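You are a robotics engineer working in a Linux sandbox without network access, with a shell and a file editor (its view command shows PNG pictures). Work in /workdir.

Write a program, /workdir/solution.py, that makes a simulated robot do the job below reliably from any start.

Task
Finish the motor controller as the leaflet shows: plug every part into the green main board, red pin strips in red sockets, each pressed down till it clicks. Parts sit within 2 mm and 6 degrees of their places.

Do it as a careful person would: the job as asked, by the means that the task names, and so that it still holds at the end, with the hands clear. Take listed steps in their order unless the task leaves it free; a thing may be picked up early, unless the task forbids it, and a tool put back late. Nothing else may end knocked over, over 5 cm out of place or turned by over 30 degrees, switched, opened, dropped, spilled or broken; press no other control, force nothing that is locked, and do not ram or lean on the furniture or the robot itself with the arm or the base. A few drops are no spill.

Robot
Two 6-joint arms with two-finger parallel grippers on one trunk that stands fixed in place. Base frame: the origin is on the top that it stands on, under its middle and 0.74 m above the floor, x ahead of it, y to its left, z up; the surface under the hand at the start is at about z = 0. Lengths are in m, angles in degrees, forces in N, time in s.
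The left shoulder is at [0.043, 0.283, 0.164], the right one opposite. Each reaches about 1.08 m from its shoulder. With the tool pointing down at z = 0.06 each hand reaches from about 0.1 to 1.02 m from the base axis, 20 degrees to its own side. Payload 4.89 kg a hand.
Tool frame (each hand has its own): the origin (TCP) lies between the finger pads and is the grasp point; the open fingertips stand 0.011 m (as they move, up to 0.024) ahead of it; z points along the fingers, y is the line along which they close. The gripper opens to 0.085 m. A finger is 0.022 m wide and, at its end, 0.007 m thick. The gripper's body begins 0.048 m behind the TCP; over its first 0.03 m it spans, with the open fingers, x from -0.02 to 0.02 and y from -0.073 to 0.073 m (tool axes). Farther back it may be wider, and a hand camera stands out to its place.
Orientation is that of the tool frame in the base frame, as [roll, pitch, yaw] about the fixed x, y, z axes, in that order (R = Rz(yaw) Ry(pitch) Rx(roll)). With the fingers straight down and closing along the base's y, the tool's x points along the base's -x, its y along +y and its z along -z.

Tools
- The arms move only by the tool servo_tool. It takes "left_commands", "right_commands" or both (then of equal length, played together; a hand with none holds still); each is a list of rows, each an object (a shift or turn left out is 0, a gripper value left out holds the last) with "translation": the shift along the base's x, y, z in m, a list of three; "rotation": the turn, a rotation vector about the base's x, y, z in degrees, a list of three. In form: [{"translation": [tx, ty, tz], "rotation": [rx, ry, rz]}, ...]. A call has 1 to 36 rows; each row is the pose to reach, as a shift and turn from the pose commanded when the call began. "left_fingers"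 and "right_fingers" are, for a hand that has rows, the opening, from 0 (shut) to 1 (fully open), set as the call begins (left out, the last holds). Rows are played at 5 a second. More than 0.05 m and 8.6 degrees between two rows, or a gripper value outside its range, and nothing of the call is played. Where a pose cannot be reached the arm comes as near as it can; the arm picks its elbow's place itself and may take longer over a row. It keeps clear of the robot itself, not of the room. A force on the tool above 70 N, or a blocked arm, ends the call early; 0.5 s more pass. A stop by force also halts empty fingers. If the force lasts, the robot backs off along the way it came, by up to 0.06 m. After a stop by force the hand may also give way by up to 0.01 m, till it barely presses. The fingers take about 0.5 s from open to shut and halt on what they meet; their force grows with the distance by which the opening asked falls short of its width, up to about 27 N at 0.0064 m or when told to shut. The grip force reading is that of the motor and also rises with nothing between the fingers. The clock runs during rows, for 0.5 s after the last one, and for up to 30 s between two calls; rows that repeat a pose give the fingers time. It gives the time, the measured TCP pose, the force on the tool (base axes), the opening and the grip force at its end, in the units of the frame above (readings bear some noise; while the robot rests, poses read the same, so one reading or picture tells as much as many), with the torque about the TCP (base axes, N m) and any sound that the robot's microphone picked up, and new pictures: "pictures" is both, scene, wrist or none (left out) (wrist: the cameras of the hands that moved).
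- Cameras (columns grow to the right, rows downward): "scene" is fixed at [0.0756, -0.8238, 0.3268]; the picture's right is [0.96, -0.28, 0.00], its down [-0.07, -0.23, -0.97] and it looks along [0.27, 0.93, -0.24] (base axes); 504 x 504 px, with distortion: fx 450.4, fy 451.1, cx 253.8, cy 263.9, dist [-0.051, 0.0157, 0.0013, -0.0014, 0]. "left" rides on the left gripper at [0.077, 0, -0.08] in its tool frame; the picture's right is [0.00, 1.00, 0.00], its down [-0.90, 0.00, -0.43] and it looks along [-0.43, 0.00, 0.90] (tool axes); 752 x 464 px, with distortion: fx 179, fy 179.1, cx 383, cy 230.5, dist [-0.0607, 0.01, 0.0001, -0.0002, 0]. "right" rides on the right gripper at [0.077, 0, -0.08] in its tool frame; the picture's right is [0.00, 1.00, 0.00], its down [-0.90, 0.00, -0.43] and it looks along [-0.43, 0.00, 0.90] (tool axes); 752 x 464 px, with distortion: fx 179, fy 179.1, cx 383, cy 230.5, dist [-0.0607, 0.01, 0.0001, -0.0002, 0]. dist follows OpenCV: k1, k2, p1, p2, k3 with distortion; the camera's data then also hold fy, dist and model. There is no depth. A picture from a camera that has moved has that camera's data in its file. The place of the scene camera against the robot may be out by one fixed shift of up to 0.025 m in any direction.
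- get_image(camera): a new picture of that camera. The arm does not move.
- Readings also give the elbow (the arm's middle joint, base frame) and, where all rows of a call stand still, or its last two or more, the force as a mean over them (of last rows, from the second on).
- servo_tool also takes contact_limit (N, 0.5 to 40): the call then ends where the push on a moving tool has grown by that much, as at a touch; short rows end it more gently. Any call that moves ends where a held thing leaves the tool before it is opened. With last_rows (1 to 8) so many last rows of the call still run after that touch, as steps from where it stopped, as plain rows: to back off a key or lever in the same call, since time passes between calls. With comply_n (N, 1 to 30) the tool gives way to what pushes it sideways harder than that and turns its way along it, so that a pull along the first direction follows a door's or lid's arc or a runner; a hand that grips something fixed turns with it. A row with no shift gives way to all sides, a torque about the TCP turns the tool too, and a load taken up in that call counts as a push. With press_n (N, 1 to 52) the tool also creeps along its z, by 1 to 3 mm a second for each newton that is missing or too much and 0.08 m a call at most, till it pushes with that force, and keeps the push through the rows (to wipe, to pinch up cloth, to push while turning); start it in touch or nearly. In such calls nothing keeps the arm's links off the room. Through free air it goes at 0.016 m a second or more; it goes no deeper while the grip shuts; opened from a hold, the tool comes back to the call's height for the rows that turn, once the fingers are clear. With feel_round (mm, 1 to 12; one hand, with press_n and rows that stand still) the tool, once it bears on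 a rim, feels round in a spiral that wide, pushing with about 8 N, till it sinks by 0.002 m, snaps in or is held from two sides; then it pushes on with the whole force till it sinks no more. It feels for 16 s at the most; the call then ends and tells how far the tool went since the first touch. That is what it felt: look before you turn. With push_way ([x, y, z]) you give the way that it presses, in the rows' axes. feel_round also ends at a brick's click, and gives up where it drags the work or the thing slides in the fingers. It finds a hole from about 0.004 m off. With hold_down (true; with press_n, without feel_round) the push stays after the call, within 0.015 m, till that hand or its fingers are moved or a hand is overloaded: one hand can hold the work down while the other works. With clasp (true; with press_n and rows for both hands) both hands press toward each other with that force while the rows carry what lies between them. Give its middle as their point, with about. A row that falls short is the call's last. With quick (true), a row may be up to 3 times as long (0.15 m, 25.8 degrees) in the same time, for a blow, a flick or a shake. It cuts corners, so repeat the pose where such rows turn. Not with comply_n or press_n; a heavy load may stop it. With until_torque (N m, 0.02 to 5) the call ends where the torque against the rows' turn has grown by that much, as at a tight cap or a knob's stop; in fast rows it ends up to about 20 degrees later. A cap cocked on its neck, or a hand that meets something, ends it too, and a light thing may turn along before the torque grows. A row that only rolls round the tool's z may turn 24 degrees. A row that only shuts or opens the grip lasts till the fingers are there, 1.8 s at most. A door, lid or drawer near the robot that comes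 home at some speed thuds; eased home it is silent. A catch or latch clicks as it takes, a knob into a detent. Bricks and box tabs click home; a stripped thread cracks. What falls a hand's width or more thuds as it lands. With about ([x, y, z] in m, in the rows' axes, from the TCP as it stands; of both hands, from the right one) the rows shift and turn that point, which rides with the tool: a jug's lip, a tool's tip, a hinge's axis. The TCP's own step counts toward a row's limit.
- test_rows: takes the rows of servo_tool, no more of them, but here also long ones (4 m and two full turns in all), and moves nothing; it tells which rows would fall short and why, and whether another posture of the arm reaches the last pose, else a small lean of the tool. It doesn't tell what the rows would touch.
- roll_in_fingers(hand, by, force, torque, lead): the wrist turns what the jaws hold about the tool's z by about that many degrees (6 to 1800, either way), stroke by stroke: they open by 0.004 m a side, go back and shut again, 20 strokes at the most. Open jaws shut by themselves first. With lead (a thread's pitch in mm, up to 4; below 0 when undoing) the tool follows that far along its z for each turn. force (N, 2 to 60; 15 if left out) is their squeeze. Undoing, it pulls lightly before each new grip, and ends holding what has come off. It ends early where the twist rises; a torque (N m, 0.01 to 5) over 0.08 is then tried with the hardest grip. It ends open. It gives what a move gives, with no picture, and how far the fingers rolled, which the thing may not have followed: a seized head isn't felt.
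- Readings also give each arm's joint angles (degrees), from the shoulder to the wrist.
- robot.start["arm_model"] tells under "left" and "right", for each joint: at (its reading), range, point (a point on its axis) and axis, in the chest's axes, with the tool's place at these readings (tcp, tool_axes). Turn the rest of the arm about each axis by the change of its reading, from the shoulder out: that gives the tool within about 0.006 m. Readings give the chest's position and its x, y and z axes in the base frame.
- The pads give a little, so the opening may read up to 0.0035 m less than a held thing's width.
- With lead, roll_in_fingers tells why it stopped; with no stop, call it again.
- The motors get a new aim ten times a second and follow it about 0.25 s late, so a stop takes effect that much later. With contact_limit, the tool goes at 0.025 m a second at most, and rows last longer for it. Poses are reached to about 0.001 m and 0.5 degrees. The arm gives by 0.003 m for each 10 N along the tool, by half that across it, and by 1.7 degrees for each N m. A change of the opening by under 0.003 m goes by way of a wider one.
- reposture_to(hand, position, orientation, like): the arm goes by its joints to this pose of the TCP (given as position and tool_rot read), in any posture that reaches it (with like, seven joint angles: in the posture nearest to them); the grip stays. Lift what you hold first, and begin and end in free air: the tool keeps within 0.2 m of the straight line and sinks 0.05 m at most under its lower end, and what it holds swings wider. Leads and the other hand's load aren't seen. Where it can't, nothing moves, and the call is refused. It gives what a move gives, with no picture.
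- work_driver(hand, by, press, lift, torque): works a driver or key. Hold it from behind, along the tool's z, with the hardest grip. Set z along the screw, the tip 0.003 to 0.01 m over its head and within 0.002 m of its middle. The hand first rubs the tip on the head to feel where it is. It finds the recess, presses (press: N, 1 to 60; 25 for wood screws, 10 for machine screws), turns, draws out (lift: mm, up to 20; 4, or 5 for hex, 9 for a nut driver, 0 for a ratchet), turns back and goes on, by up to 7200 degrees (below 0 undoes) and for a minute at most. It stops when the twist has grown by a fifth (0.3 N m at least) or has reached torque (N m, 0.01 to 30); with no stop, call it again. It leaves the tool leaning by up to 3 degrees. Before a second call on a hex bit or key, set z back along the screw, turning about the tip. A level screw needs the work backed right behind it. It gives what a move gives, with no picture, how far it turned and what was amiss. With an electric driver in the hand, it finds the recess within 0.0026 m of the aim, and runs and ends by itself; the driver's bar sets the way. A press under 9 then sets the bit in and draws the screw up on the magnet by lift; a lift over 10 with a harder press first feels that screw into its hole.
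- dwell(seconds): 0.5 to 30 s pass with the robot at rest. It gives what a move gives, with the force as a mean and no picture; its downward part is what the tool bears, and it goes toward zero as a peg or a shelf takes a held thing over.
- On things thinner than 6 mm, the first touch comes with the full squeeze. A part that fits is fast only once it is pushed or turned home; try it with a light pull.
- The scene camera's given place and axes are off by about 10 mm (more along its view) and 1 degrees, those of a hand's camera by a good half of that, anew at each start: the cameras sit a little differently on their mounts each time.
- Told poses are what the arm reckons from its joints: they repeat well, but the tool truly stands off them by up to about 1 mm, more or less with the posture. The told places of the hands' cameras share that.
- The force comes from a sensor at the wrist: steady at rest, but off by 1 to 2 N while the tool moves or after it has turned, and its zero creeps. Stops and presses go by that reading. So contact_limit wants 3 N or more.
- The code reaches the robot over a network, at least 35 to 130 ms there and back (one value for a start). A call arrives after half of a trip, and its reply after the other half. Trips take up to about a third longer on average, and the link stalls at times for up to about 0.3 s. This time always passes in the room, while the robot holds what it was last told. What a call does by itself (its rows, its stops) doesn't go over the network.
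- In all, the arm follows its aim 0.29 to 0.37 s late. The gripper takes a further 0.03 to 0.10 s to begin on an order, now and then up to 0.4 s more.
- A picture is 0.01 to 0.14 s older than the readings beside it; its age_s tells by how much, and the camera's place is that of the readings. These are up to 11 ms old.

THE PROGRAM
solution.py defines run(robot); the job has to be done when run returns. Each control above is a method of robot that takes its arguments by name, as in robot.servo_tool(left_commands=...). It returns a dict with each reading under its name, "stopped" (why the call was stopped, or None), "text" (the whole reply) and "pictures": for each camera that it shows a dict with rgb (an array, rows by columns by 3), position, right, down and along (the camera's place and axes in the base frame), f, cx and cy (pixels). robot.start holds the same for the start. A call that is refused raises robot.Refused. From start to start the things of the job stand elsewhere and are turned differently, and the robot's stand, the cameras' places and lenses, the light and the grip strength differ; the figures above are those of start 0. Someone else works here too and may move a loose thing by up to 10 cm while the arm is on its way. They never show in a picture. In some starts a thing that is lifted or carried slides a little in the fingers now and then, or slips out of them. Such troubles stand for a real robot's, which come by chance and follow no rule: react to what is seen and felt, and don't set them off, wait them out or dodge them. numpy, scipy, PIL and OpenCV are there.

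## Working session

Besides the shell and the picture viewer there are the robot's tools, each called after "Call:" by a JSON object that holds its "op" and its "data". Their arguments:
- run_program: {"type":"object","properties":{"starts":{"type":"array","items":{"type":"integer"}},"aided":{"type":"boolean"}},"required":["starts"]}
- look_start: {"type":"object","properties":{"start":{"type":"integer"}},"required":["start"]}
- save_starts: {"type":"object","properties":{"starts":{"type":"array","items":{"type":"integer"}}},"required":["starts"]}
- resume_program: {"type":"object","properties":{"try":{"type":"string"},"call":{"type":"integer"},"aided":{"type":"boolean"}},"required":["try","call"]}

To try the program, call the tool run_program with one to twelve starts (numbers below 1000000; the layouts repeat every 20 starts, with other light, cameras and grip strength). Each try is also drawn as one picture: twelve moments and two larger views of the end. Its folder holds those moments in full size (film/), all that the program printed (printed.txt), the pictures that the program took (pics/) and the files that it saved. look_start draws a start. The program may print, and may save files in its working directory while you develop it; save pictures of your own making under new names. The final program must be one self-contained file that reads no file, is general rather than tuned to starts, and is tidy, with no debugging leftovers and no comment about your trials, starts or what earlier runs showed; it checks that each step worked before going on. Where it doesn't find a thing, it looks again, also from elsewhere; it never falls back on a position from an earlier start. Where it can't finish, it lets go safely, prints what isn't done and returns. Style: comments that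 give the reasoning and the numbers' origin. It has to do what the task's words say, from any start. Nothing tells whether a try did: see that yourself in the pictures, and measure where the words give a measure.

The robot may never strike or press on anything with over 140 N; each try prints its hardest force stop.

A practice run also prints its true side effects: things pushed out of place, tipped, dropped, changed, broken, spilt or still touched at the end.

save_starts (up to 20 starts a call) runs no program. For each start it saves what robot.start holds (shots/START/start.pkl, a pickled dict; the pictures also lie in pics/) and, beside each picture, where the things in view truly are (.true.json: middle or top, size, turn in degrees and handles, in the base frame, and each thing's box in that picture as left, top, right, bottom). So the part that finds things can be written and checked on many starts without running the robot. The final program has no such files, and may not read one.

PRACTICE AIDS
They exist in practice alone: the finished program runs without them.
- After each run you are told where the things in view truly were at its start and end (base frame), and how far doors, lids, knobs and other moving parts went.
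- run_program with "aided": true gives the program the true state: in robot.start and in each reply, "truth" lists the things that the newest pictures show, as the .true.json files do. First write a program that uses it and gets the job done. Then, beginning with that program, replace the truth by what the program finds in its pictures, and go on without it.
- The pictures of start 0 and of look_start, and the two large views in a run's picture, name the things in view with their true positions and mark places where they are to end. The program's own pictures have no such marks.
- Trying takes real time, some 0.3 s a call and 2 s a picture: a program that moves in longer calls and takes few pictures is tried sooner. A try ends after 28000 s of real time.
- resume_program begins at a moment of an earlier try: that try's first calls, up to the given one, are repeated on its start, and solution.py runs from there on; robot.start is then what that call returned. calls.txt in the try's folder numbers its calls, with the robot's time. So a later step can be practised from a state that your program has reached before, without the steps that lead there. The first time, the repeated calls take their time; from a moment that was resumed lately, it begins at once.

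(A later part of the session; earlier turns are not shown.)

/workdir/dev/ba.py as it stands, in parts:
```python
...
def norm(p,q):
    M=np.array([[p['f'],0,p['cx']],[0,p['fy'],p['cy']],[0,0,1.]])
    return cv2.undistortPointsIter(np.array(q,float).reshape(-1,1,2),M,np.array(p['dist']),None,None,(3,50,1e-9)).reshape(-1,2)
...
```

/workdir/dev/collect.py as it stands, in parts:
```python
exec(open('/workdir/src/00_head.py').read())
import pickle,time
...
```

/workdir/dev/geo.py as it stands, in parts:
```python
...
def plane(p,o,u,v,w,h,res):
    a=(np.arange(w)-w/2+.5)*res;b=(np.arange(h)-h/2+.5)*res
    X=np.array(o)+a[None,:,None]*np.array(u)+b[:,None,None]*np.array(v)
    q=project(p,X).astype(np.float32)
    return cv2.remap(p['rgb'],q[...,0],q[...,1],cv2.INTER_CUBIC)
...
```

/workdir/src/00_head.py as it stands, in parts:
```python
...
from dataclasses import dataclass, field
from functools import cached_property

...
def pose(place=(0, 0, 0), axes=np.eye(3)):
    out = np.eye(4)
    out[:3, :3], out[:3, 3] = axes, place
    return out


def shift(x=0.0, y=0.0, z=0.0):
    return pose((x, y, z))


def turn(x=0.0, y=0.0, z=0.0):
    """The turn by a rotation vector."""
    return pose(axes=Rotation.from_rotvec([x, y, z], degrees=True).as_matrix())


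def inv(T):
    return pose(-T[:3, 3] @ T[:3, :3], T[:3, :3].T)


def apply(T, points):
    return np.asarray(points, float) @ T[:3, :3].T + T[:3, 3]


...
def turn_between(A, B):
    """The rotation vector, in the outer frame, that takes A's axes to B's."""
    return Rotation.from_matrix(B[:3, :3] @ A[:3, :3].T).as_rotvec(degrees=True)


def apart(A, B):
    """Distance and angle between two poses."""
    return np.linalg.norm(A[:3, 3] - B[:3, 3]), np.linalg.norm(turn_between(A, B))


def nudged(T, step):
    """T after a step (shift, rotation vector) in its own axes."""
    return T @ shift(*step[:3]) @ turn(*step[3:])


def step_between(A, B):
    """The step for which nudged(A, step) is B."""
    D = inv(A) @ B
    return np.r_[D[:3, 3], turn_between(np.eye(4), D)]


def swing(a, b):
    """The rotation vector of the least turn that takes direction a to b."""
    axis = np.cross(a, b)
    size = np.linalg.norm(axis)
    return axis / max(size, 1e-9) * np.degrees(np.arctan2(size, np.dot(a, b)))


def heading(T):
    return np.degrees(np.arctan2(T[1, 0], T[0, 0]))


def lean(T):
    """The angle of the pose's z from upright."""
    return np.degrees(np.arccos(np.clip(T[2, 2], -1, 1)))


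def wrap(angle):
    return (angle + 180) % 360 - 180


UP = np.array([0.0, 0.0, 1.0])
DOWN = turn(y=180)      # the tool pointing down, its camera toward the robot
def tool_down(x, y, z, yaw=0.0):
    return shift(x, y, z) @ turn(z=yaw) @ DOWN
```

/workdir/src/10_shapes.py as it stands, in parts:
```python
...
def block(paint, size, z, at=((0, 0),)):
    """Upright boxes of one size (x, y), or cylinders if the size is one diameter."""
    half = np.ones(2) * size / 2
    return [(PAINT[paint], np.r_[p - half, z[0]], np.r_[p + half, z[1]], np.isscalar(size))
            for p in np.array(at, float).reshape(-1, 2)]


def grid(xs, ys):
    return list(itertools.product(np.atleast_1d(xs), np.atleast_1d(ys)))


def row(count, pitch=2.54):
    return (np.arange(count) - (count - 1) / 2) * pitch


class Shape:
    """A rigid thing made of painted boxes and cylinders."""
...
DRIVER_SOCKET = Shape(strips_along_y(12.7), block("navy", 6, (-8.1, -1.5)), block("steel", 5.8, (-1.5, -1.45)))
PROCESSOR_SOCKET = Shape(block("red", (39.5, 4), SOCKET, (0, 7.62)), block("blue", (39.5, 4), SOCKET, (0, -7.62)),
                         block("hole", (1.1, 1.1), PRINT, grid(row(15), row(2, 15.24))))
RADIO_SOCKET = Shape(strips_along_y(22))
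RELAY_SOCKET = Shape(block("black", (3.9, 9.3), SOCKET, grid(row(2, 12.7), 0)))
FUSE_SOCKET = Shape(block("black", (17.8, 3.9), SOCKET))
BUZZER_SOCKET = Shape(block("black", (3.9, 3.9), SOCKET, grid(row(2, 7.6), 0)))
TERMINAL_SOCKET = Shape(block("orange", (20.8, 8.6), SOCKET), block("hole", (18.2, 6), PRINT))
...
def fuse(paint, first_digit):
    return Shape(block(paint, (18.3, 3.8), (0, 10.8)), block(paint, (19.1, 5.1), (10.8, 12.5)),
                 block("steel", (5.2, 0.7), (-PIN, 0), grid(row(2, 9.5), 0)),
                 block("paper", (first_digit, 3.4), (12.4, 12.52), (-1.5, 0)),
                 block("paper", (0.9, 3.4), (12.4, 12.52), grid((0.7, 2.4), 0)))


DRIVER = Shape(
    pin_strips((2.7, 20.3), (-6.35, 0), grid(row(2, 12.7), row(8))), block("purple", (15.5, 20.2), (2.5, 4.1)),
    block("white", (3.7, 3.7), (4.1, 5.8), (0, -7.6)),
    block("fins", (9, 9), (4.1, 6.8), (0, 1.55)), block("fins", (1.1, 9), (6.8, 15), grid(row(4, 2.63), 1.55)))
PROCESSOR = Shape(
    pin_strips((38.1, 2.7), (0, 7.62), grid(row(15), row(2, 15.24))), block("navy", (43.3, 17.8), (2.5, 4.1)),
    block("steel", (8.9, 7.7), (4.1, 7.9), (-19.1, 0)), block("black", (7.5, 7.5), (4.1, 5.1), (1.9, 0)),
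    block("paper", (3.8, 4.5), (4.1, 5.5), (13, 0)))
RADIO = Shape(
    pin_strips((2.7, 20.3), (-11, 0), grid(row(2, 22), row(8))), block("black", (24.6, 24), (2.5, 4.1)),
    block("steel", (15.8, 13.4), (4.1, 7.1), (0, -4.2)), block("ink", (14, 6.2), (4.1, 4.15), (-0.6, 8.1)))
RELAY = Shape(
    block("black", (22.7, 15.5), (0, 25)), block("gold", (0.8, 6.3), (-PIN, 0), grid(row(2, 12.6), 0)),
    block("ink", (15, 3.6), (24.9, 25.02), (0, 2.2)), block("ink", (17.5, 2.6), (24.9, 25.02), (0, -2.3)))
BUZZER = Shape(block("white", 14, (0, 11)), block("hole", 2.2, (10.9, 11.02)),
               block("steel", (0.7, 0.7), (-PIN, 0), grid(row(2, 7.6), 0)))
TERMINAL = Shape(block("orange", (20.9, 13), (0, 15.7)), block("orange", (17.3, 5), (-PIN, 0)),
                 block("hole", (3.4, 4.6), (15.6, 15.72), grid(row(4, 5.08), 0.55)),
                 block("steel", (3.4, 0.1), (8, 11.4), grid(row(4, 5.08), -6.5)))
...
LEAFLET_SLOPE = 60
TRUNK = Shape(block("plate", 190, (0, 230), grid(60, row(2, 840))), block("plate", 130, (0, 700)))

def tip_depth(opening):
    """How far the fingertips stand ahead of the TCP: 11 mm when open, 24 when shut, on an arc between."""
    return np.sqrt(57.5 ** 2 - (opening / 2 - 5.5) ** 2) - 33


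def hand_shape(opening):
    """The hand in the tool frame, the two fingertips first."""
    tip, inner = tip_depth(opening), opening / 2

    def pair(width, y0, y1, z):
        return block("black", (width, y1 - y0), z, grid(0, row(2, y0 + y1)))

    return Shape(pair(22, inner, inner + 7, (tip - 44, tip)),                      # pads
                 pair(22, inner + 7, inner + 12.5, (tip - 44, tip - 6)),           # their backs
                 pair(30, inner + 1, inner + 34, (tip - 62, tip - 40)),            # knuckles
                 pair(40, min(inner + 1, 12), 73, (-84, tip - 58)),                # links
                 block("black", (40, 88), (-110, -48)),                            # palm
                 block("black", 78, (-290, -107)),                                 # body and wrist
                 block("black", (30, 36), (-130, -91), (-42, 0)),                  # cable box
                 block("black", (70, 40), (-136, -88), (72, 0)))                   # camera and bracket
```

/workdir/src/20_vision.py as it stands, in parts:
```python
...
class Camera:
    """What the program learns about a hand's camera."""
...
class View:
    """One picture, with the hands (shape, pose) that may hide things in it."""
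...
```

```bash
cd /workdir && cat > src/15_kinds.py <<'E'
@dataclass(eq=False)
class Kind:
    """One kind of part."""
    name: str
    shape: Shape
    socket: Shape
    places: list             # of its sockets on the board
    handles: list            # the blocks by which it may be gripped, the widest first
    across: int              # the axis (0 = x, 1 = y) along which the fingers had best close
    hides_yaw: bool = False  # whether only a look from the side tells for sure how it is turned


FUSE_HANDLE = block("black", (18.8, 4.4), (0, 12.5))

# In the leaflet's order.
KINDS = [
    Kind("stepper driver", DRIVER, DRIVER_SOCKET, grid(row(4, 40), 33),
         block("black", (15.5, 20.3), (0, 4.2)) + block("black", (9, 9), (6.5, 15), (0, 1.55)), 0),
    Kind("processor board", PROCESSOR, PROCESSOR_SOCKET, [(-48, -5)], block("black", (45.2, 17.8), (0, 4.2), (-1, 0)), 1),
    Kind("radio module", RADIO, RADIO_SOCKET, [(14, -5)], block("black", (24.6, 24), (0, 4.2)), 0),
    Kind("relay", RELAY, RELAY_SOCKET, [(60, -5)], block("black", (23, 15.6), (0, 25)), 0),
    Kind("red blade fuse", fuse("red", 1.1), FUSE_SOCKET, [(-58, -42)], FUSE_HANDLE, 1),
    Kind("yellow blade fuse", fuse("yellow", 1.7), FUSE_SOCKET, [(-16, -42)], FUSE_HANDLE, 1),
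    Kind("buzzer", BUZZER, BUZZER_SOCKET, [(17, -42)], block("black", 14, (4, 11)), 0, True),
    Kind("terminal block", TERMINAL, TERMINAL_SOCKET, [(50, -42)], block("black", (20.9, 13), (0, 15.7)), 0, True)]


E
cat > src/45_grasps.py <<'E'
# ------------------------------------------------------------------ grasps

ROOMY = 8.0              # mm; more clearance than this is worth no more
PAD_HALF = 11            # half a finger's width
PLAY = 4.0               # mm between each open finger and the part


class Boxes:
    """The solids of some things as turned boxes, without pins and prints."""

    def __init__(self, things):
        rows = [(apply(T, (low + high) / 2), T[:3, :3].T, (high - low) / 2)
                for shape, T in things for _, low, high, _ in shape.solids if (high - low).min() > 1]
        self.centres, self.axes, self.halves = map(np.array, zip(*rows)) if rows else [np.zeros((0, 3))] * 3

    def clearance(self, shape, T, offsets=np.zeros((1, 3))):
        """The gap (by separating axes) between these boxes and the shape at T, for each offset in T's axes."""
        centres, halves = apply(T, (shape.low + shape.high) / 2), (shape.high - shape.low) / 2
        slack = np.linalg.norm(offsets, axis=1).max() + ROOMY
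        i, j = np.nonzero(np.linalg.norm(centres[:, None] - self.centres, axis=-1) - slack
                          < np.add.outer(np.linalg.norm(halves, axis=1), np.linalg.norm(self.halves, axis=1)))
        if not len(i):
            return np.full(len(offsets), ROOMY)
        theirs = self.axes[j] @ T[:3, :3]
        own = np.broadcast_to(np.eye(3), theirs.shape)
        axes = np.hstack([own, theirs, np.cross(own[:, :, None], theirs[:, None]).reshape(-1, 9, 3) + 1e-9])
        axes /= np.linalg.norm(axes, axis=-1, keepdims=True)
        span = np.abs(axes) @ halves[i, :, None] + np.abs(axes @ theirs.transpose(0, 2, 1)) @ self.halves[j, :, None]
        between = axes @ ((centres[i] - self.centres[j]) @ T[:3, :3])[..., None]
        near = (np.abs(between) - span).max((1, 2)) < slack
        return (np.abs(between[near] + axes[near] @ offsets.T) - span[near]).max(1).min(0, initial=ROOMY)


def room_score(gap):
    """Scores add up like logarithms of chances. Hands are placed to about a mm, so gaps count from there."""
    return np.where(gap > 0.3, -1.5 * np.exp(-np.abs(gap) / 0.8) + 0.03 * (gap - ROOMY), -np.inf)


class Grasp:
    """All grips on one handle with one attitude of the hand, which differ by an offset in the tool's axes."""

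    def __init__(self, kind, number, yaw, pitch):
        _, low, high, is_round = kind.handles[number]
        axis = 1 if is_round else 1 - yaw // 90 % 2
        size = high - low
        self.width = size[axis]
        self.frame = shift(*(low + high) / 2) @ turn(z=yaw) @ turn(y=pitch) @ DOWN @ shift(z=-tip_depth(self.width))
        self.hand = hand_shape(self.width, PLAY)

        # A grip is the better the more of the handle's face the pads cover, less their rounded corners.
        face = np.array([4 if is_round else size[1 - axis], 0, size[2]])
        points = apply(inv(turn(y=pitch) @ DOWN), np.insert(grid(row(12), row(12)), 1, 0, axis=1) * face / 12)
        depth = points[:, 2].max()
        offsets = np.insert(grid(row(25, 1.5), np.arange(1.5 - depth, depth + 3, 0.6)), 1, 0, axis=1)
        side, tip = PAD_HALF - np.abs(points[:, 0] - offsets[:, :1]), offsets[:, 2:] - points[:, 2]
        covered = np.clip(np.minimum(np.minimum(side, tip), (side + tip - 3) * 0.7), 0, 1).mean(1)
        share = covered * max(1, face[0] * face[2] / 110)
        scores = np.log(np.clip(share, 1e-3, 1)) - 0.3 * (offsets[:, 0] / PAD_HALF) ** 2 - 0.01 * offsets[:, 2]
        scores -= 0.6 * (axis != kind.across and not is_round)
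        if number:
            scores += room_score(Boxes([(Shape(kind.handles[:number]), pose())]).clearance(self.hand, self.frame, offsets) - 1.5)
        good = (share > 0.25) & np.isfinite(scores)
        self.offsets, self.scores = offsets[good], scores[good]

    def room(self, boxes, part):
        """The score of each offset for the room that the boxes leave round the part at that pose."""
        return room_score(boxes.clearance(self.hand, part @ self.frame, self.offsets))


@cache
def grasps_of(kind):
    grasps = [Grasp(kind, number, yaw, pitch) for number, handle in enumerate(kind.handles)
              for yaw in range(0, 360, 30 if handle[3] else 90) for pitch in range(-180, 180, 15)]
    return [grasp for grasp in grasps if len(grasp.offsets)]


@dataclass
class Choice:
    """A grasp for one arm with a score for each of its offsets."""
    arm: Arm
    grasp: Grasp
    scores: np.ndarray

    @property
    def score(self):
        return self.scores.max()

    @property
    def tool(self):
        """The best grip's tool pose in the part's frame."""
        return self.grasp.frame @ shift(*self.grasp.offsets[self.scores.argmax()])


def best(choices):
    return max((choice for choice in choices if np.isfinite(choice.score)), key=lambda choice: choice.score, default=None)


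def tilt(T):
    """The tool's angle from straight down."""
    return 180 - lean(T)


def spread_score(giver, taker):
    """Hands meet best at right angles: closer, the wrists are in each other's way; wider, they near the table."""
    angle = lean(inv(giver) @ taker)
    return -((angle - 90) / 40) ** 2 if 70 < angle < 112 else -np.inf


def with_taker(give, take):
    """The giver's choice, scored with the best grip that each of its offsets leaves to the taker."""
    a, b = (np.flatnonzero(choice.scores > choice.score - 1.6) for choice in (give, take))
    a, b = a[::len(a) // 90 + 1], b[::len(b) // 90 + 1]
    relative = inv(take.grasp.frame) @ give.grasp.frame
    offsets = give.grasp.offsets[a, None] - take.grasp.offsets[b] @ relative[:3, :3]
    gaps = Boxes([(take.grasp.hand, pose())]).clearance(give.grasp.hand, relative, offsets.reshape(-1, 3))
    scores = np.full(len(give.scores), -np.inf)
    scores[a] = give.scores[a] + (room_score(gaps.reshape(len(a), -1) - 0.5) + take.scores[b]).max(1)
    return Choice(give.arm, give.grasp, scores + spread_score(give.grasp.frame, take.grasp.frame))


E
python3 - <<'E'
p='/workdir/src/10_shapes.py';s=open(p).read()
a=s.index('def hand_shape')
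s=s[:a]+'''@lru_cache(64)
def hand_shape(opening, play=0.0):
    """The hand in the tool frame, with the room that each finger sweeps when it opens by play."""
    tip, inner, outer = tip_depth(opening), opening / 2, opening / 2 + play

    def pair(width, y0, y1, z):
        return block("black", (width, y1 - y0), z, grid(0, row(2, y0 + y1)))

    return Shape(pair(22, inner, outer + 7.5, (tip - 44, tip)),                    # pads
                 pair(18, inner + 7, outer + 12.5, (tip - 44, tip - 6)),           # their backs
                 pair(30, inner + 1, outer + 34, (tip - 62, tip - 40)),            # knuckles
                 pair(40, min(inner + 1, 12), 73, (-84, tip - 58)),                # links
                 block("black", (40, 88), (-110, -48)),                            # palm
                 block("black", 78, (-290, -107)),                                 # body and wrist
                 block("black", (30, 36), (-130, -91), (-42, 0)),                  # cable box
                 block("black", (70, 40), (-136, -88), (72, 0)))                   # camera and bracket


'''
s=s.replace('''TRUNK = Shape(block("plate", 190, (0, 230), grid(60, row(2, 840))), block("plate", 130, (0, 700)))''','''TRUNK = Shape(block("plate", 156, (0, 20), grid(60, row(2, 840))),      # the arms' feet, shoulders and the post
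              block("plate", 126, (0, 230), grid(60, row(2, 840))), block("plate", 110, (0, 700)))''')
open(p,'w').write(s)
p='/workdir/src/00_head.py';s=open(p).read()
s=s.replace("import cached_property","import cache, cached_property, lru_cache");open(p,'w').write(s)
E
cat > src/40_arms.py <<'E'
# ------------------------------------------------------------------ arms

ROW_SHIFT, ROW_TURN, ROW_COUNT = 48, 7.8, 36     # just within servo_tool's limits
FULL_OPENING = 85
WRIST = 242              # from the TCP back to the last two joints
GIVE = 0.36              # mm that the arm yields to each newton


class Trouble(Exception):
    """A step didn't work out; whoever catches this looks again and starts anew."""


@dataclass
class Load:
    """A part in a hand."""
    kind: Kind
    pose: np.ndarray         # in the tool frame
    width: float             # the opening with which it was gripped
    inspected: bool = False


class Arm:
    def __init__(self, side, start):
        self.side, self.sign = side, 1 if side == "left" else -1
        self.shoulder = np.add(start["chest position"], start["arm_model"][side]["point"][0]) * 1000
        self.rest = tool_down(480, 380 * self.sign, 440)     # high above all that the other arm does
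        self.camera, self.load = Camera(), None
        self.read(start)
        self.aim = self.pose     # the commanded pose, to which rows refer

    def read(self, reply):
        axes = Rotation.from_euler("xyz", reply[self.side + "_tool_rot"], degrees=True).as_matrix()
        self.pose = pose(np.array(reply[self.side + "_position"]) * 1000, axes)
        self.opening = float(np.clip(reply[self.side + "_opening"] * 1000, 0, FULL_OPENING))
        self.force = np.array(reply[self.side + "_force"])

    def bearing(self, T):
        """Which way the arm points; its wrist lies 127 mm beside its plane."""
        x, y, _ = T[:3, 3] - WRIST * T[:3, 2] - self.shoulder
        return np.degrees(np.arctan2(y, x) + self.sign * np.arcsin(min(1, 127 / np.hypot(x, y))))

    def reaches(self, T):
        """Whether the arm can take this pose in its usual posture, clear of itself and the table."""
        sideways = turn(z=self.bearing(T))[:3, 1]
        link = np.cross(T[:3, 2], sideways)      # along the 100 mm between the first two wrist joints
        if np.linalg.norm(link) < 0.5:           # near the pose in which two wrist axes line up
            return False
        link /= np.linalg.norm(link)
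        joint = T[:3, 3] - WRIST * T[:3, 2] - 100 * link
        stretch = np.linalg.norm(np.cross(joint - self.shoulder, sideways))
        return 160 < stretch < 790 and joint[2] > 110 and T[:3, 0] @ link < np.cos(np.radians(9))

    def coordinates(self, T):
        """Place, tilt and yaw, the yaw within the half turn to either side that the last joint allows."""
        tilted = turn(*swing(-UP, T[:3, 2]))
        x, y, _ = np.cross(T[:3, 2], turn(z=self.bearing(T))[:3, 1]) @ tilted[:3, :3]
        middle = np.degrees(np.arctan2(y, x))
        return np.r_[T[:3, 3], swing(-UP, T[:3, 2])[:2], middle + wrap(heading(inv(tilted) @ T @ DOWN) - middle)]

    def path(self, way, pace=1.0):
        """One pose for each row on the way through these poses."""
        marks = [self.coordinates(T) for T in [self.aim, *way]]
        out = []
        for a, b in zip(marks, marks[1:]):
            def between(share):
                q = a + share * (b - a)
                return shift(*q[:3]) @ turn(*q[3:5]) @ turn(z=q[5]) @ DOWN

            eighths = [between(share) for share in np.linspace(0, 1, 9)]
            rows = 8 * np.max([np.divide(apart(A, B), (ROW_SHIFT, ROW_TURN)) for A, B in zip(eighths, eighths[1:])])
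            out += map(between, np.linspace(0, 1, int(rows / pace) + 2)[1:])
        return out

    def rows(self, poses):
        return {self.side + "_commands": [
            dict(translation=((T - self.aim)[:3, 3] / 1000).tolist(), rotation=turn_between(self.aim, T).tolist())
            for T in poses]}


class Rig:
    """Both arms, and the calls that move them."""

    def __init__(self, robot):
        self.robot = robot
        self.arms = [Arm(side, robot.start) for side in ("left", "right")]
        self.clicks = 0

    def other(self, arm):
        return self.arms[arm is self.arms[0]]

    def play(self, pieces, opening, options):
        """One call. Returns whether it ended early; raises Trouble unless that was asked for or is harmless."""
        call = dict(options)
        for arm, poses in pieces.items():
            call.update(arm.rows(poses))
            if opening is not None:
                call[arm.side + "_fingers"] = float(np.clip(opening / FULL_OPENING, 0, 1))
        try:
            reply = self.robot.servo_tool(**call)
        except self.robot.Refused as refusal:
            raise Trouble(f"a move was refused: {refusal}") from refusal
        text, stopped = reply["text"], bool(reply["stopped"])
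        self.clicks += any(line.startswith("heard") and ("snap" in line or "click" in line) for line in text.splitlines())
        for arm in self.arms:
            arm.read(reply)
        for arm, poses in pieces.items():
            # A pose is reached with some scatter, so the reading only trims the commanded pose unless it is far off.
            astray = stopped or np.max(np.divide(apart(poses[-1], arm.pose), (1.2, 0.9))) > 1
            arm.aim = arm.pose if astray else nudged(poses[-1], 0.25 * step_between(poses[-1], arm.pose))
        for arm in self.arms:
            if arm.load and arm.opening < 1.5:
                name, arm.load = arm.load.kind.name, None
                raise Trouble(f"the {name} slipped out of the fingers")
        if "out of reach" in text:
            raise Trouble("a pose was out of reach")
        if stopped and not options and "left the tool" not in text:
            raise Trouble(f"the arm was stopped: {reply['stopped']}")
        return stopped

    def move(self, ways, opening=None, pace=1.0, **options):
        """Moves each arm through its poses; returns whether one of the options ended the move early."""
        paths = {arm: arm.path(way, pace) for arm, way in ways.items()}
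        count = max(map(len, paths.values())) + 1        # the last pose twice, as the arm follows late
        for first in range(0, count, ROW_COUNT):
            pieces = {arm: (path + path[-1:] * count)[first:min(count, first + ROW_COUNT)] for arm, path in paths.items()}
            if self.play(pieces, opening, options):
                if not options:
                    raise Trouble("a move was cut short")
                return True
        return False

    def go(self, arm, *way, **how):
        return self.move({arm: way}, **how)

    def grip(self, arm, opening):
        self.go(arm, arm.aim, opening=opening)

    def look(self, arm):
        picture = self.robot.get_image(camera=arm.side)["pictures"][arm.side]
        return View(picture, arm.camera, [(hand_shape(a.opening), a.pose) for a in self.arms])


E
```

```text
(no output)
```

```bash
cd /workdir && ls -la . src dev runs && wc -l src/*.py
```

```text
.:
total 40
drwxr-xr-x  8 agent agent 4096 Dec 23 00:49 .
drwxr-xr-x 22 root  root  4096 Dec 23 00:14 ..
drwxr-xr-x  3 agent agent 4096 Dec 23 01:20 dev
drwxr-xr-x  2 agent agent 4096 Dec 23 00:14 pics
drwxr-xr-x 16 agent agent 4096 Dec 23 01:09 runs
drwxr-xr-x 22 agent agent 4096 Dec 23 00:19 shots
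-rw-r--r--  1 agent agent 1985 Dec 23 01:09 solution.py
drwxr-xr-x  2 agent agent 4096 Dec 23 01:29 src
drwxr-xr-x  3 agent agent 4096 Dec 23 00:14 start0

dev:
total 147984
drwxr-xr-x 3 agent agent      4096 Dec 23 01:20 .
drwxr-xr-x 8 agent agent      4096 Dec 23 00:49 ..
drwxr-xr-x 2 agent agent      4096 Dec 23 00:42 __pycache__
-rw-r--r-- 1 agent agent      1792 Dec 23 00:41 arm.py
-rw-r--r-- 1 agent agent      2594 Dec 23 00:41 ba.py
-rw-r--r-- 1 agent agent  15709066 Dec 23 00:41 board0.pkl
-rw-r--r-- 1 agent agent       781 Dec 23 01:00 cal_007_start1.pkl
-rw-r--r-- 1 agent agent       781 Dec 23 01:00 cal_007_start18.pkl
-rw-r--r-- 1 agent agent       781 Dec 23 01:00 cal_007_start5.pkl
-rw-r--r-- 1 agent agent       781 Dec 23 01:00 cal_007_start6.pkl
-rw-r--r-- 1 agent agent       781 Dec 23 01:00 cal_007_start8.pkl
-rw-r--r-- 1 agent agent       781 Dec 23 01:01 cal_007_start9.pkl
-rw-r--r-- 1 agent agent 135703070 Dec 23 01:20 close.pkl
-rw-r--r-- 1 agent agent      3158 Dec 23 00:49 collect.py
-rw-r--r-- 1 agent agent       820 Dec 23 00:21 geo.py
-rw-r--r-- 1 agent agent      2748 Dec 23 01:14 lib.py
-rw-r--r-- 1 agent agent       440 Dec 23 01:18 mat1.pkl
-rw-r--r-- 1 agent agent       440 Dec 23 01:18 mat18.pkl
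-rw-r--r-- 1 agent agent       440 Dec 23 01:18 mat5.pkl
-rw-r--r-- 1 agent agent       440 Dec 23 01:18 mat6.pkl
-rw-r--r-- 1 agent agent       440 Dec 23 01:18 mat8.pkl
-rw-r--r-- 1 agent agent       440 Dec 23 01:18 mat9.pkl
-rw-r--r-- 1 agent agent       728 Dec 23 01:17 t1.py
-rw-r--r-- 1 agent agent       394 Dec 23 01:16 t2.py
-rw-r--r-- 1 agent agent      1045 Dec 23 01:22 t3.py
-rw-r--r-- 1 agent agent       547 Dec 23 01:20 t4.py
-rw-r--r-- 1 agent agent       692 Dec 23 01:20 t5.py
-rw-r--r-- 1 agent agent      4263 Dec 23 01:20 t6.py
-rw-r--r-- 1 agent agent       679 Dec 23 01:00 t_cal.py
-rw-r--r-- 1 agent agent      1341 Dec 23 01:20 x.py

runs:
total 64
drwxr-xr-x 16 agent agent 4096 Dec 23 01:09 .
drwxr-xr-x  8 agent agent 4096 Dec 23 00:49 ..
drwxr-xr-x  3 agent agent 4096 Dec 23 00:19 002_start1
drwxr-xr-x  4 agent agent 4096 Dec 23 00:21 003_start0
drwxr-xr-x  4 agent agent 4096 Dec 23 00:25 004_start0
drwxr-xr-x  4 agent agent 4096 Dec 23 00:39 005_start0
drwxr-xr-x  4 agent agent 4096 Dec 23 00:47 006_start0
drwxr-xr-x  4 agent agent 4096 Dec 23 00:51 007_start1
drwxr-xr-x  4 agent agent 4096 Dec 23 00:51 007_start18
drwxr-xr-x  4 agent agent 4096 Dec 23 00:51 007_start5
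drwxr-xr-x  4 agent agent 4096 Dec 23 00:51 007_start6
drwxr-xr-x  4 agent agent 4096 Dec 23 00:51 007_start8
drwxr-xr-x  4 agent agent 4096 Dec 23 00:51 007_start9
drwxr-xr-x  4 agent agent 4096 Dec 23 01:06 008_start5
drwxr-xr-x  4 agent agent 4096 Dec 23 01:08 009_start5
drwxr-xr-x  4 agent agent 4096 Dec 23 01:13 010_start5

src:
total 80
drwxr-xr-x 2 agent agent  4096 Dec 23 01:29 .
drwxr-xr-x 8 agent agent  4096 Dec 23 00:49 ..
-rw-r--r-- 1 agent agent  2309 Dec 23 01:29 00_head.py
-rw-r--r-- 1 agent agent  8282 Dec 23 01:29 10_shapes.py
-rw-r--r-- 1 agent agent  1422 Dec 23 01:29 15_kinds.py
-rw-r--r-- 1 agent agent 14653 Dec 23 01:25 20_vision.py
-rw-r--r-- 1 agent agent  6414 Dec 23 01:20 30_scene.py
-rw-r--r-- 1 agent agent 10592 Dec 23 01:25 35_parts.py
-rw-r--r-- 1 agent agent  6711 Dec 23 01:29 40_arms.py
-rw-r--r-- 1 agent agent  5944 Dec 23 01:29 45_grasps.py
   91 src/00_head.py
  151 src/10_shapes.py
   27 src/15_kinds.py
  277 src/20_vision.py
  129 src/30_scene.py
  189 src/35_parts.py
  142 src/40_arms.py
  120 src/45_grasps.py
 1126 total
```

```bash
cd /workdir && cat src/00_head.py src/10_shapes.py src/15_kinds.py
```

```text
import itertools
from dataclasses import dataclass, field
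from functools import cache, cached_property, lru_cache

import cv2
import numpy as np
from scipy import ndimage
from scipy.optimize import least_squares
from scipy.spatial.transform import Rotation


# ------------------------------------------------------------------ poses
# Lengths are in mm and angles in degrees; a pose is a 4 x 4 matrix.

def pose(place=(0, 0, 0), axes=np.eye(3)):
    out = np.eye(4)
    out[:3, :3], out[:3, 3] = axes, place
    return out


def shift(x=0.0, y=0.0, z=0.0):
    return pose((x, y, z))


def turn(x=0.0, y=0.0, z=0.0):
    """The turn by a rotation vector."""
    return pose(axes=Rotation.from_rotvec([x, y, z], degrees=True).as_matrix())


def inv(T):
    return pose(-T[:3, 3] @ T[:3, :3], T[:3, :3].T)


def apply(T, points):
    return np.asarray(points, float) @ T[:3, :3].T + T[:3, 3]


def placed(T, place):
    """The pose with the axes of T at another place."""
    return pose(place, T[:3, :3])


def turn_between(A, B):
    """The rotation vector, in the outer frame, that takes A's axes to B's."""
    return Rotation.from_matrix(B[:3, :3] @ A[:3, :3].T).as_rotvec(degrees=True)


def apart(A, B):
    """Distance and angle between two poses."""
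    return np.linalg.norm(A[:3, 3] - B[:3, 3]), np.linalg.norm(turn_between(A, B))


def nudged(T, step):
    """T after a step (shift, rotation vector) in its own axes."""
    return T @ shift(*step[:3]) @ turn(*step[3:])


def step_between(A, B):
    """The step for which nudged(A, step) is B."""
    D = inv(A) @ B
    return np.r_[D[:3, 3], turn_between(np.eye(4), D)]


def swing(a, b):
    """The rotation vector of the least turn that takes direction a to b."""
    axis = np.cross(a, b)
    size = np.linalg.norm(axis)
    return axis / max(size, 1e-9) * np.degrees(np.arctan2(size, np.dot(a, b)))


def heading(T):
    return np.degrees(np.arctan2(T[1, 0], T[0, 0]))


def lean(T):
    """The angle of the pose's z from upright."""
    return np.degrees(np.arccos(np.clip(T[2, 2], -1, 1)))


def wrap(angle):
    return (angle + 180) % 360 - 180


UP = np.array([0.0, 0.0, 1.0])
DOWN = turn(y=180)      # the tool pointing down, its camera toward the robot


def tool_down(x, y, z, yaw=0.0):
    return shift(x, y, z) @ turn(z=yaw) @ DOWN


# ------------------------------------------------------------------ shapes
# Sizes and colours are those of the kit, as close pictures of it show them.

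PAINTS = dict(
    wood=(190, 165, 125), mat=(126, 133, 142), pink=(200, 150, 160), paper=(185, 185, 182), plate=(70, 70, 75),
    green=(50, 125, 75), red=(175, 65, 62), blue=(55, 90, 175), rose=(140, 80, 86), slate=(76, 90, 140),
    purple=(86, 66, 112), navy=(68, 82, 134), fins=(50, 76, 126), black=(60, 60, 63), hole=(58, 50, 50),
    orange=(186, 118, 80), yellow=(180, 156, 66), white=(192, 191, 190), tan=(160, 140, 110),
    steel=(145, 141, 132), gold=(125, 110, 80), ink=(122, 122, 118))
PAINT = {name: number for number, name in enumerate(PAINTS)}
CORNERS = np.array(list(itertools.product((0, 1), repeat=3)))


def block(paint, size, z, at=((0, 0),)):
    """Upright boxes of one size (x, y), or cylinders if the size is one diameter."""
    half = np.ones(2) * size / 2
    return [(PAINT[paint], np.r_[p - half, z[0]], np.r_[p + half, z[1]], np.isscalar(size))
            for p in np.array(at, float).reshape(-1, 2)]


def grid(xs, ys):
    return list(itertools.product(np.atleast_1d(xs), np.atleast_1d(ys)))


def row(count, pitch=2.54):
    return (np.arange(count) - (count - 1) / 2) * pitch


class Shape:
    """A rigid thing made of painted boxes and cylinders."""

    def __init__(self, *blocks):
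        self.solids = sum(blocks, [])
        self.paint, self.low, self.high, self.round = map(np.array, zip(*self.solids))
        self.corners = self.low[:, None] + CORNERS * (self.high - self.low)[:, None]
        self.middle = (self.low.min(0) + self.high.max(0)) / 2
        self.size = self.high.max(0) - self.low.min(0)
        self.hull = self.middle + (CORNERS - 0.5) * self.size

    def moved(self, x, y):
        return [(paint, low + (x, y, 0), high + (x, y, 0), is_round) for paint, low, high, is_round in self.solids]

    def foot(self, T):
        """The height of the lowest point."""
        return apply(T, self.corners)[..., 2].min()


# A socket's frame, and that of its part when seated, has the board's axes and
# lies in the middle of the pins, level with the socket's top.
PIN = 6.0                # length of all pins and blades
SOCKET = (-8.1, 0)       # from the green surface to the sockets' top
PRINT = (-0.1, 0.02)     # a mark on a socket's top


def strips_along_y(span):
    return (block("red", (4, 21.7), SOCKET, (-span / 2, 0)) + block("blue", (4, 21.7), SOCKET, (span / 2, 0))
            + block("hole", (1.1, 1.1), PRINT, grid(row(2, span), row(8))))


DRIVER_SOCKET = Shape(strips_along_y(12.7), block("navy", 6, (-8.1, -1.5)), block("steel", 5.8, (-1.5, -1.45)))
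PROCESSOR_SOCKET = Shape(block("red", (39.5, 4), SOCKET, (0, 7.62)), block("blue", (39.5, 4), SOCKET, (0, -7.62)),
                         block("hole", (1.1, 1.1), PRINT, grid(row(15), row(2, 15.24))))
RADIO_SOCKET = Shape(strips_along_y(22))
RELAY_SOCKET = Shape(block("black", (3.9, 9.3), SOCKET, grid(row(2, 12.7), 0)))
FUSE_SOCKET = Shape(block("black", (17.8, 3.9), SOCKET))
BUZZER_SOCKET = Shape(block("black", (3.9, 3.9), SOCKET, grid(row(2, 7.6), 0)))
TERMINAL_SOCKET = Shape(block("orange", (20.8, 8.6), SOCKET), block("hole", (18.2, 6), PRINT))
MOTOR_PLUG = Shape(block("white", (12, 6), (-8.1, -1.5)), block("tan", (10, 4), (-1.6, -1.48)))


def pin_strips(size, red_at, pins):
    """A red and a blue strip with their pins below and the solder dots above."""
    return (block("rose", size, (0, 4.2), red_at) + block("slate", size, (0, 4.2), np.negative(red_at))
            + block("gold", (0.6, 0.6), (-PIN, 0), pins) + block("white", (0.8, 0.8), (4.2, 4.7), pins))


def fuse(paint, first_digit):
    return Shape(block(paint, (18.3, 3.8), (0, 10.8)), block(paint, (19.1, 5.1), (10.8, 12.5)),
                 block("steel", (5.2, 0.7), (-PIN, 0), grid(row(2, 9.5), 0)),
                 block("paper", (first_digit, 3.4), (12.4, 12.52), (-1.5, 0)),
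                 block("paper", (0.9, 3.4), (12.4, 12.52), grid((0.7, 2.4), 0)))


DRIVER = Shape(
    pin_strips((2.7, 20.3), (-6.35, 0), grid(row(2, 12.7), row(8))), block("purple", (15.5, 20.2), (2.5, 4.1)),
    block("white", (3.7, 3.7), (4.1, 5.8), (0, -7.6)),
    block("fins", (9, 9), (4.1, 6.8), (0, 1.55)), block("fins", (1.1, 9), (6.8, 15), grid(row(4, 2.63), 1.55)))
PROCESSOR = Shape(
    pin_strips((38.1, 2.7), (0, 7.62), grid(row(15), row(2, 15.24))), block("navy", (43.3, 17.8), (2.5, 4.1)),
    block("steel", (8.9, 7.7), (4.1, 7.9), (-19.1, 0)), block("black", (7.5, 7.5), (4.1, 5.1), (1.9, 0)),
    block("paper", (3.8, 4.5), (4.1, 5.5), (13, 0)))
RADIO = Shape(
    pin_strips((2.7, 20.3), (-11, 0), grid(row(2, 22), row(8))), block("black", (24.6, 24), (2.5, 4.1)),
    block("steel", (15.8, 13.4), (4.1, 7.1), (0, -4.2)), block("ink", (14, 6.2), (4.1, 4.15), (-0.6, 8.1)))
RELAY = Shape(
    block("black", (22.7, 15.5), (0, 25)), block("gold", (0.8, 6.3), (-PIN, 0), grid(row(2, 12.6), 0)),
    block("ink", (15, 3.6), (24.9, 25.02), (0, 2.2)), block("ink", (17.5, 2.6), (24.9, 25.02), (0, -2.3)))
BUZZER = Shape(block("white", 14, (0, 11)), block("hole", 2.2, (10.9, 11.02)),
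               block("steel", (0.7, 0.7), (-PIN, 0), grid(row(2, 7.6), 0)))
TERMINAL = Shape(block("orange", (20.9, 13), (0, 15.7)), block("orange", (17.3, 5), (-PIN, 0)),
                 block("hole", (3.4, 4.6), (15.6, 15.72), grid(row(4, 5.08), 0.55)),
                 block("steel", (3.4, 0.1), (8, 11.4), grid(row(4, 5.08), -6.5)))

MAT_TOP = 8.0            # heights above the table
SOCKET_TOP = 33.1
BOARD_PLATES = Shape(block("plate", (200, 144), (MAT_TOP - SOCKET_TOP, -19)), block("green", (180, 124), (-9.7, -8.1)))
MOTOR_PLUGS = grid(row(4, 40), 52)


def holder(x, y, size, slot=(1, 1), slots_at=()):
    return Shape(block("pink", size, (MAT_TOP, 26.5), (x, y)), block("hole", slot, (26, 26.52), grid(np.add(x, slots_at), y)))


# The mat's frame lies on the table; its pink holders are part of it.
HOLDERS = [*(holder(x, 75, (9.5, 16)) for x in (-304, -251, -198, -145)),
           holder(-250, 0, (30, 12)), holder(-165, 0, (18.5, 16)),
           holder(170, 70, (20.5, 16), (1.8, 7.4), row(2, 12.6)), holder(245, 70, (25, 16), (18, 6), 0),
           holder(170, 0, (21, 16), (15.5, 1.6), 0), holder(245, 0, (21, 16), (15.5, 1.6), 0),
           holder(205, -70, (15.5, 16), (1.7, 1.7), row(2, 7.6))]
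MAT = Shape(block("mat", (680, 340), (0, MAT_TOP)), block("paper", (102, 16), (MAT_TOP, MAT_TOP + 0.1), (-280, -155)),
            *(holder.solids for holder in HOLDERS))
TABLE = Shape(block("wood", (1080, 620), (-30, 0), (0, 20)))       # as far round the mat as a part may get
LEAFLET = Shape(block("paper", (310, 424), (-8, 0), (155, 0)))     # x runs up the slope from the foot
LEAFLET_SLOPE = 60
TRUNK = Shape(block("plate", 156, (0, 20), grid(60, row(2, 840))),      # the arms' feet, shoulders and the post
              block("plate", 126, (0, 230), grid(60, row(2, 840))), block("plate", 110, (0, 700)))


def tip_depth(opening):
    """How far the fingertips stand ahead of the TCP: 11 mm when open, 24 when shut, on an arc between."""
    return np.sqrt(57.5 ** 2 - (opening / 2 - 5.5) ** 2) - 33


@lru_cache(64)
def hand_shape(opening, play=0.0):
    """The hand in the tool frame, with the room that each finger sweeps when it opens by play."""
    tip, inner, outer = tip_depth(opening), opening / 2, opening / 2 + play

    def pair(width, y0, y1, z):
        return block("black", (width, y1 - y0), z, grid(0, row(2, y0 + y1)))

    return Shape(pair(22, inner, outer + 7.5, (tip - 44, tip)),                    # pads
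                 pair(18, inner + 7, outer + 12.5, (tip - 44, tip - 6)),           # their backs
                 pair(30, inner + 1, outer + 34, (tip - 62, tip - 40)),            # knuckles
                 pair(40, min(inner + 1, 12), 73, (-84, tip - 58)),                # links
                 block("black", (40, 88), (-110, -48)),                            # palm
                 block("black", 78, (-290, -107)),                                 # body and wrist
                 block("black", (30, 36), (-130, -91), (-42, 0)),                  # cable box
                 block("black", (70, 40), (-136, -88), (72, 0)))                   # camera and bracket


@dataclass(eq=False)
class Kind:
    """One kind of part."""
    name: str
    shape: Shape
    socket: Shape
    places: list             # of its sockets on the board
    handles: list            # the blocks by which it may be gripped, the widest first
    across: int              # the axis (0 = x, 1 = y) along which the fingers had best close
    hides_yaw: bool = False  # whether only a look from the side tells for sure how it is turned


FUSE_HANDLE = block("black", (18.8, 4.4), (0, 12.5))

# In the leaflet's order.
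KINDS = [
    Kind("stepper driver", DRIVER, DRIVER_SOCKET, grid(row(4, 40), 33),
         block("black", (15.5, 20.3), (0, 4.2)) + block("black", (9, 9), (6.5, 15), (0, 1.55)), 0),
    Kind("processor board", PROCESSOR, PROCESSOR_SOCKET, [(-48, -5)], block("black", (45.2, 17.8), (0, 4.2), (-1, 0)), 1),
    Kind("radio module", RADIO, RADIO_SOCKET, [(14, -5)], block("black", (24.6, 24), (0, 4.2)), 0),
    Kind("relay", RELAY, RELAY_SOCKET, [(60, -5)], block("black", (23, 15.6), (0, 25)), 0),
    Kind("red blade fuse", fuse("red", 1.1), FUSE_SOCKET, [(-58, -42)], FUSE_HANDLE, 1),
    Kind("yellow blade fuse", fuse("yellow", 1.7), FUSE_SOCKET, [(-16, -42)], FUSE_HANDLE, 1),
    Kind("buzzer", BUZZER, BUZZER_SOCKET, [(17, -42)], block("black", 14, (4, 11)), 0, True),
    Kind("terminal block", TERMINAL, TERMINAL_SOCKET, [(50, -42)], block("black", (20.9, 13), (0, 15.7)), 0, True)]
```

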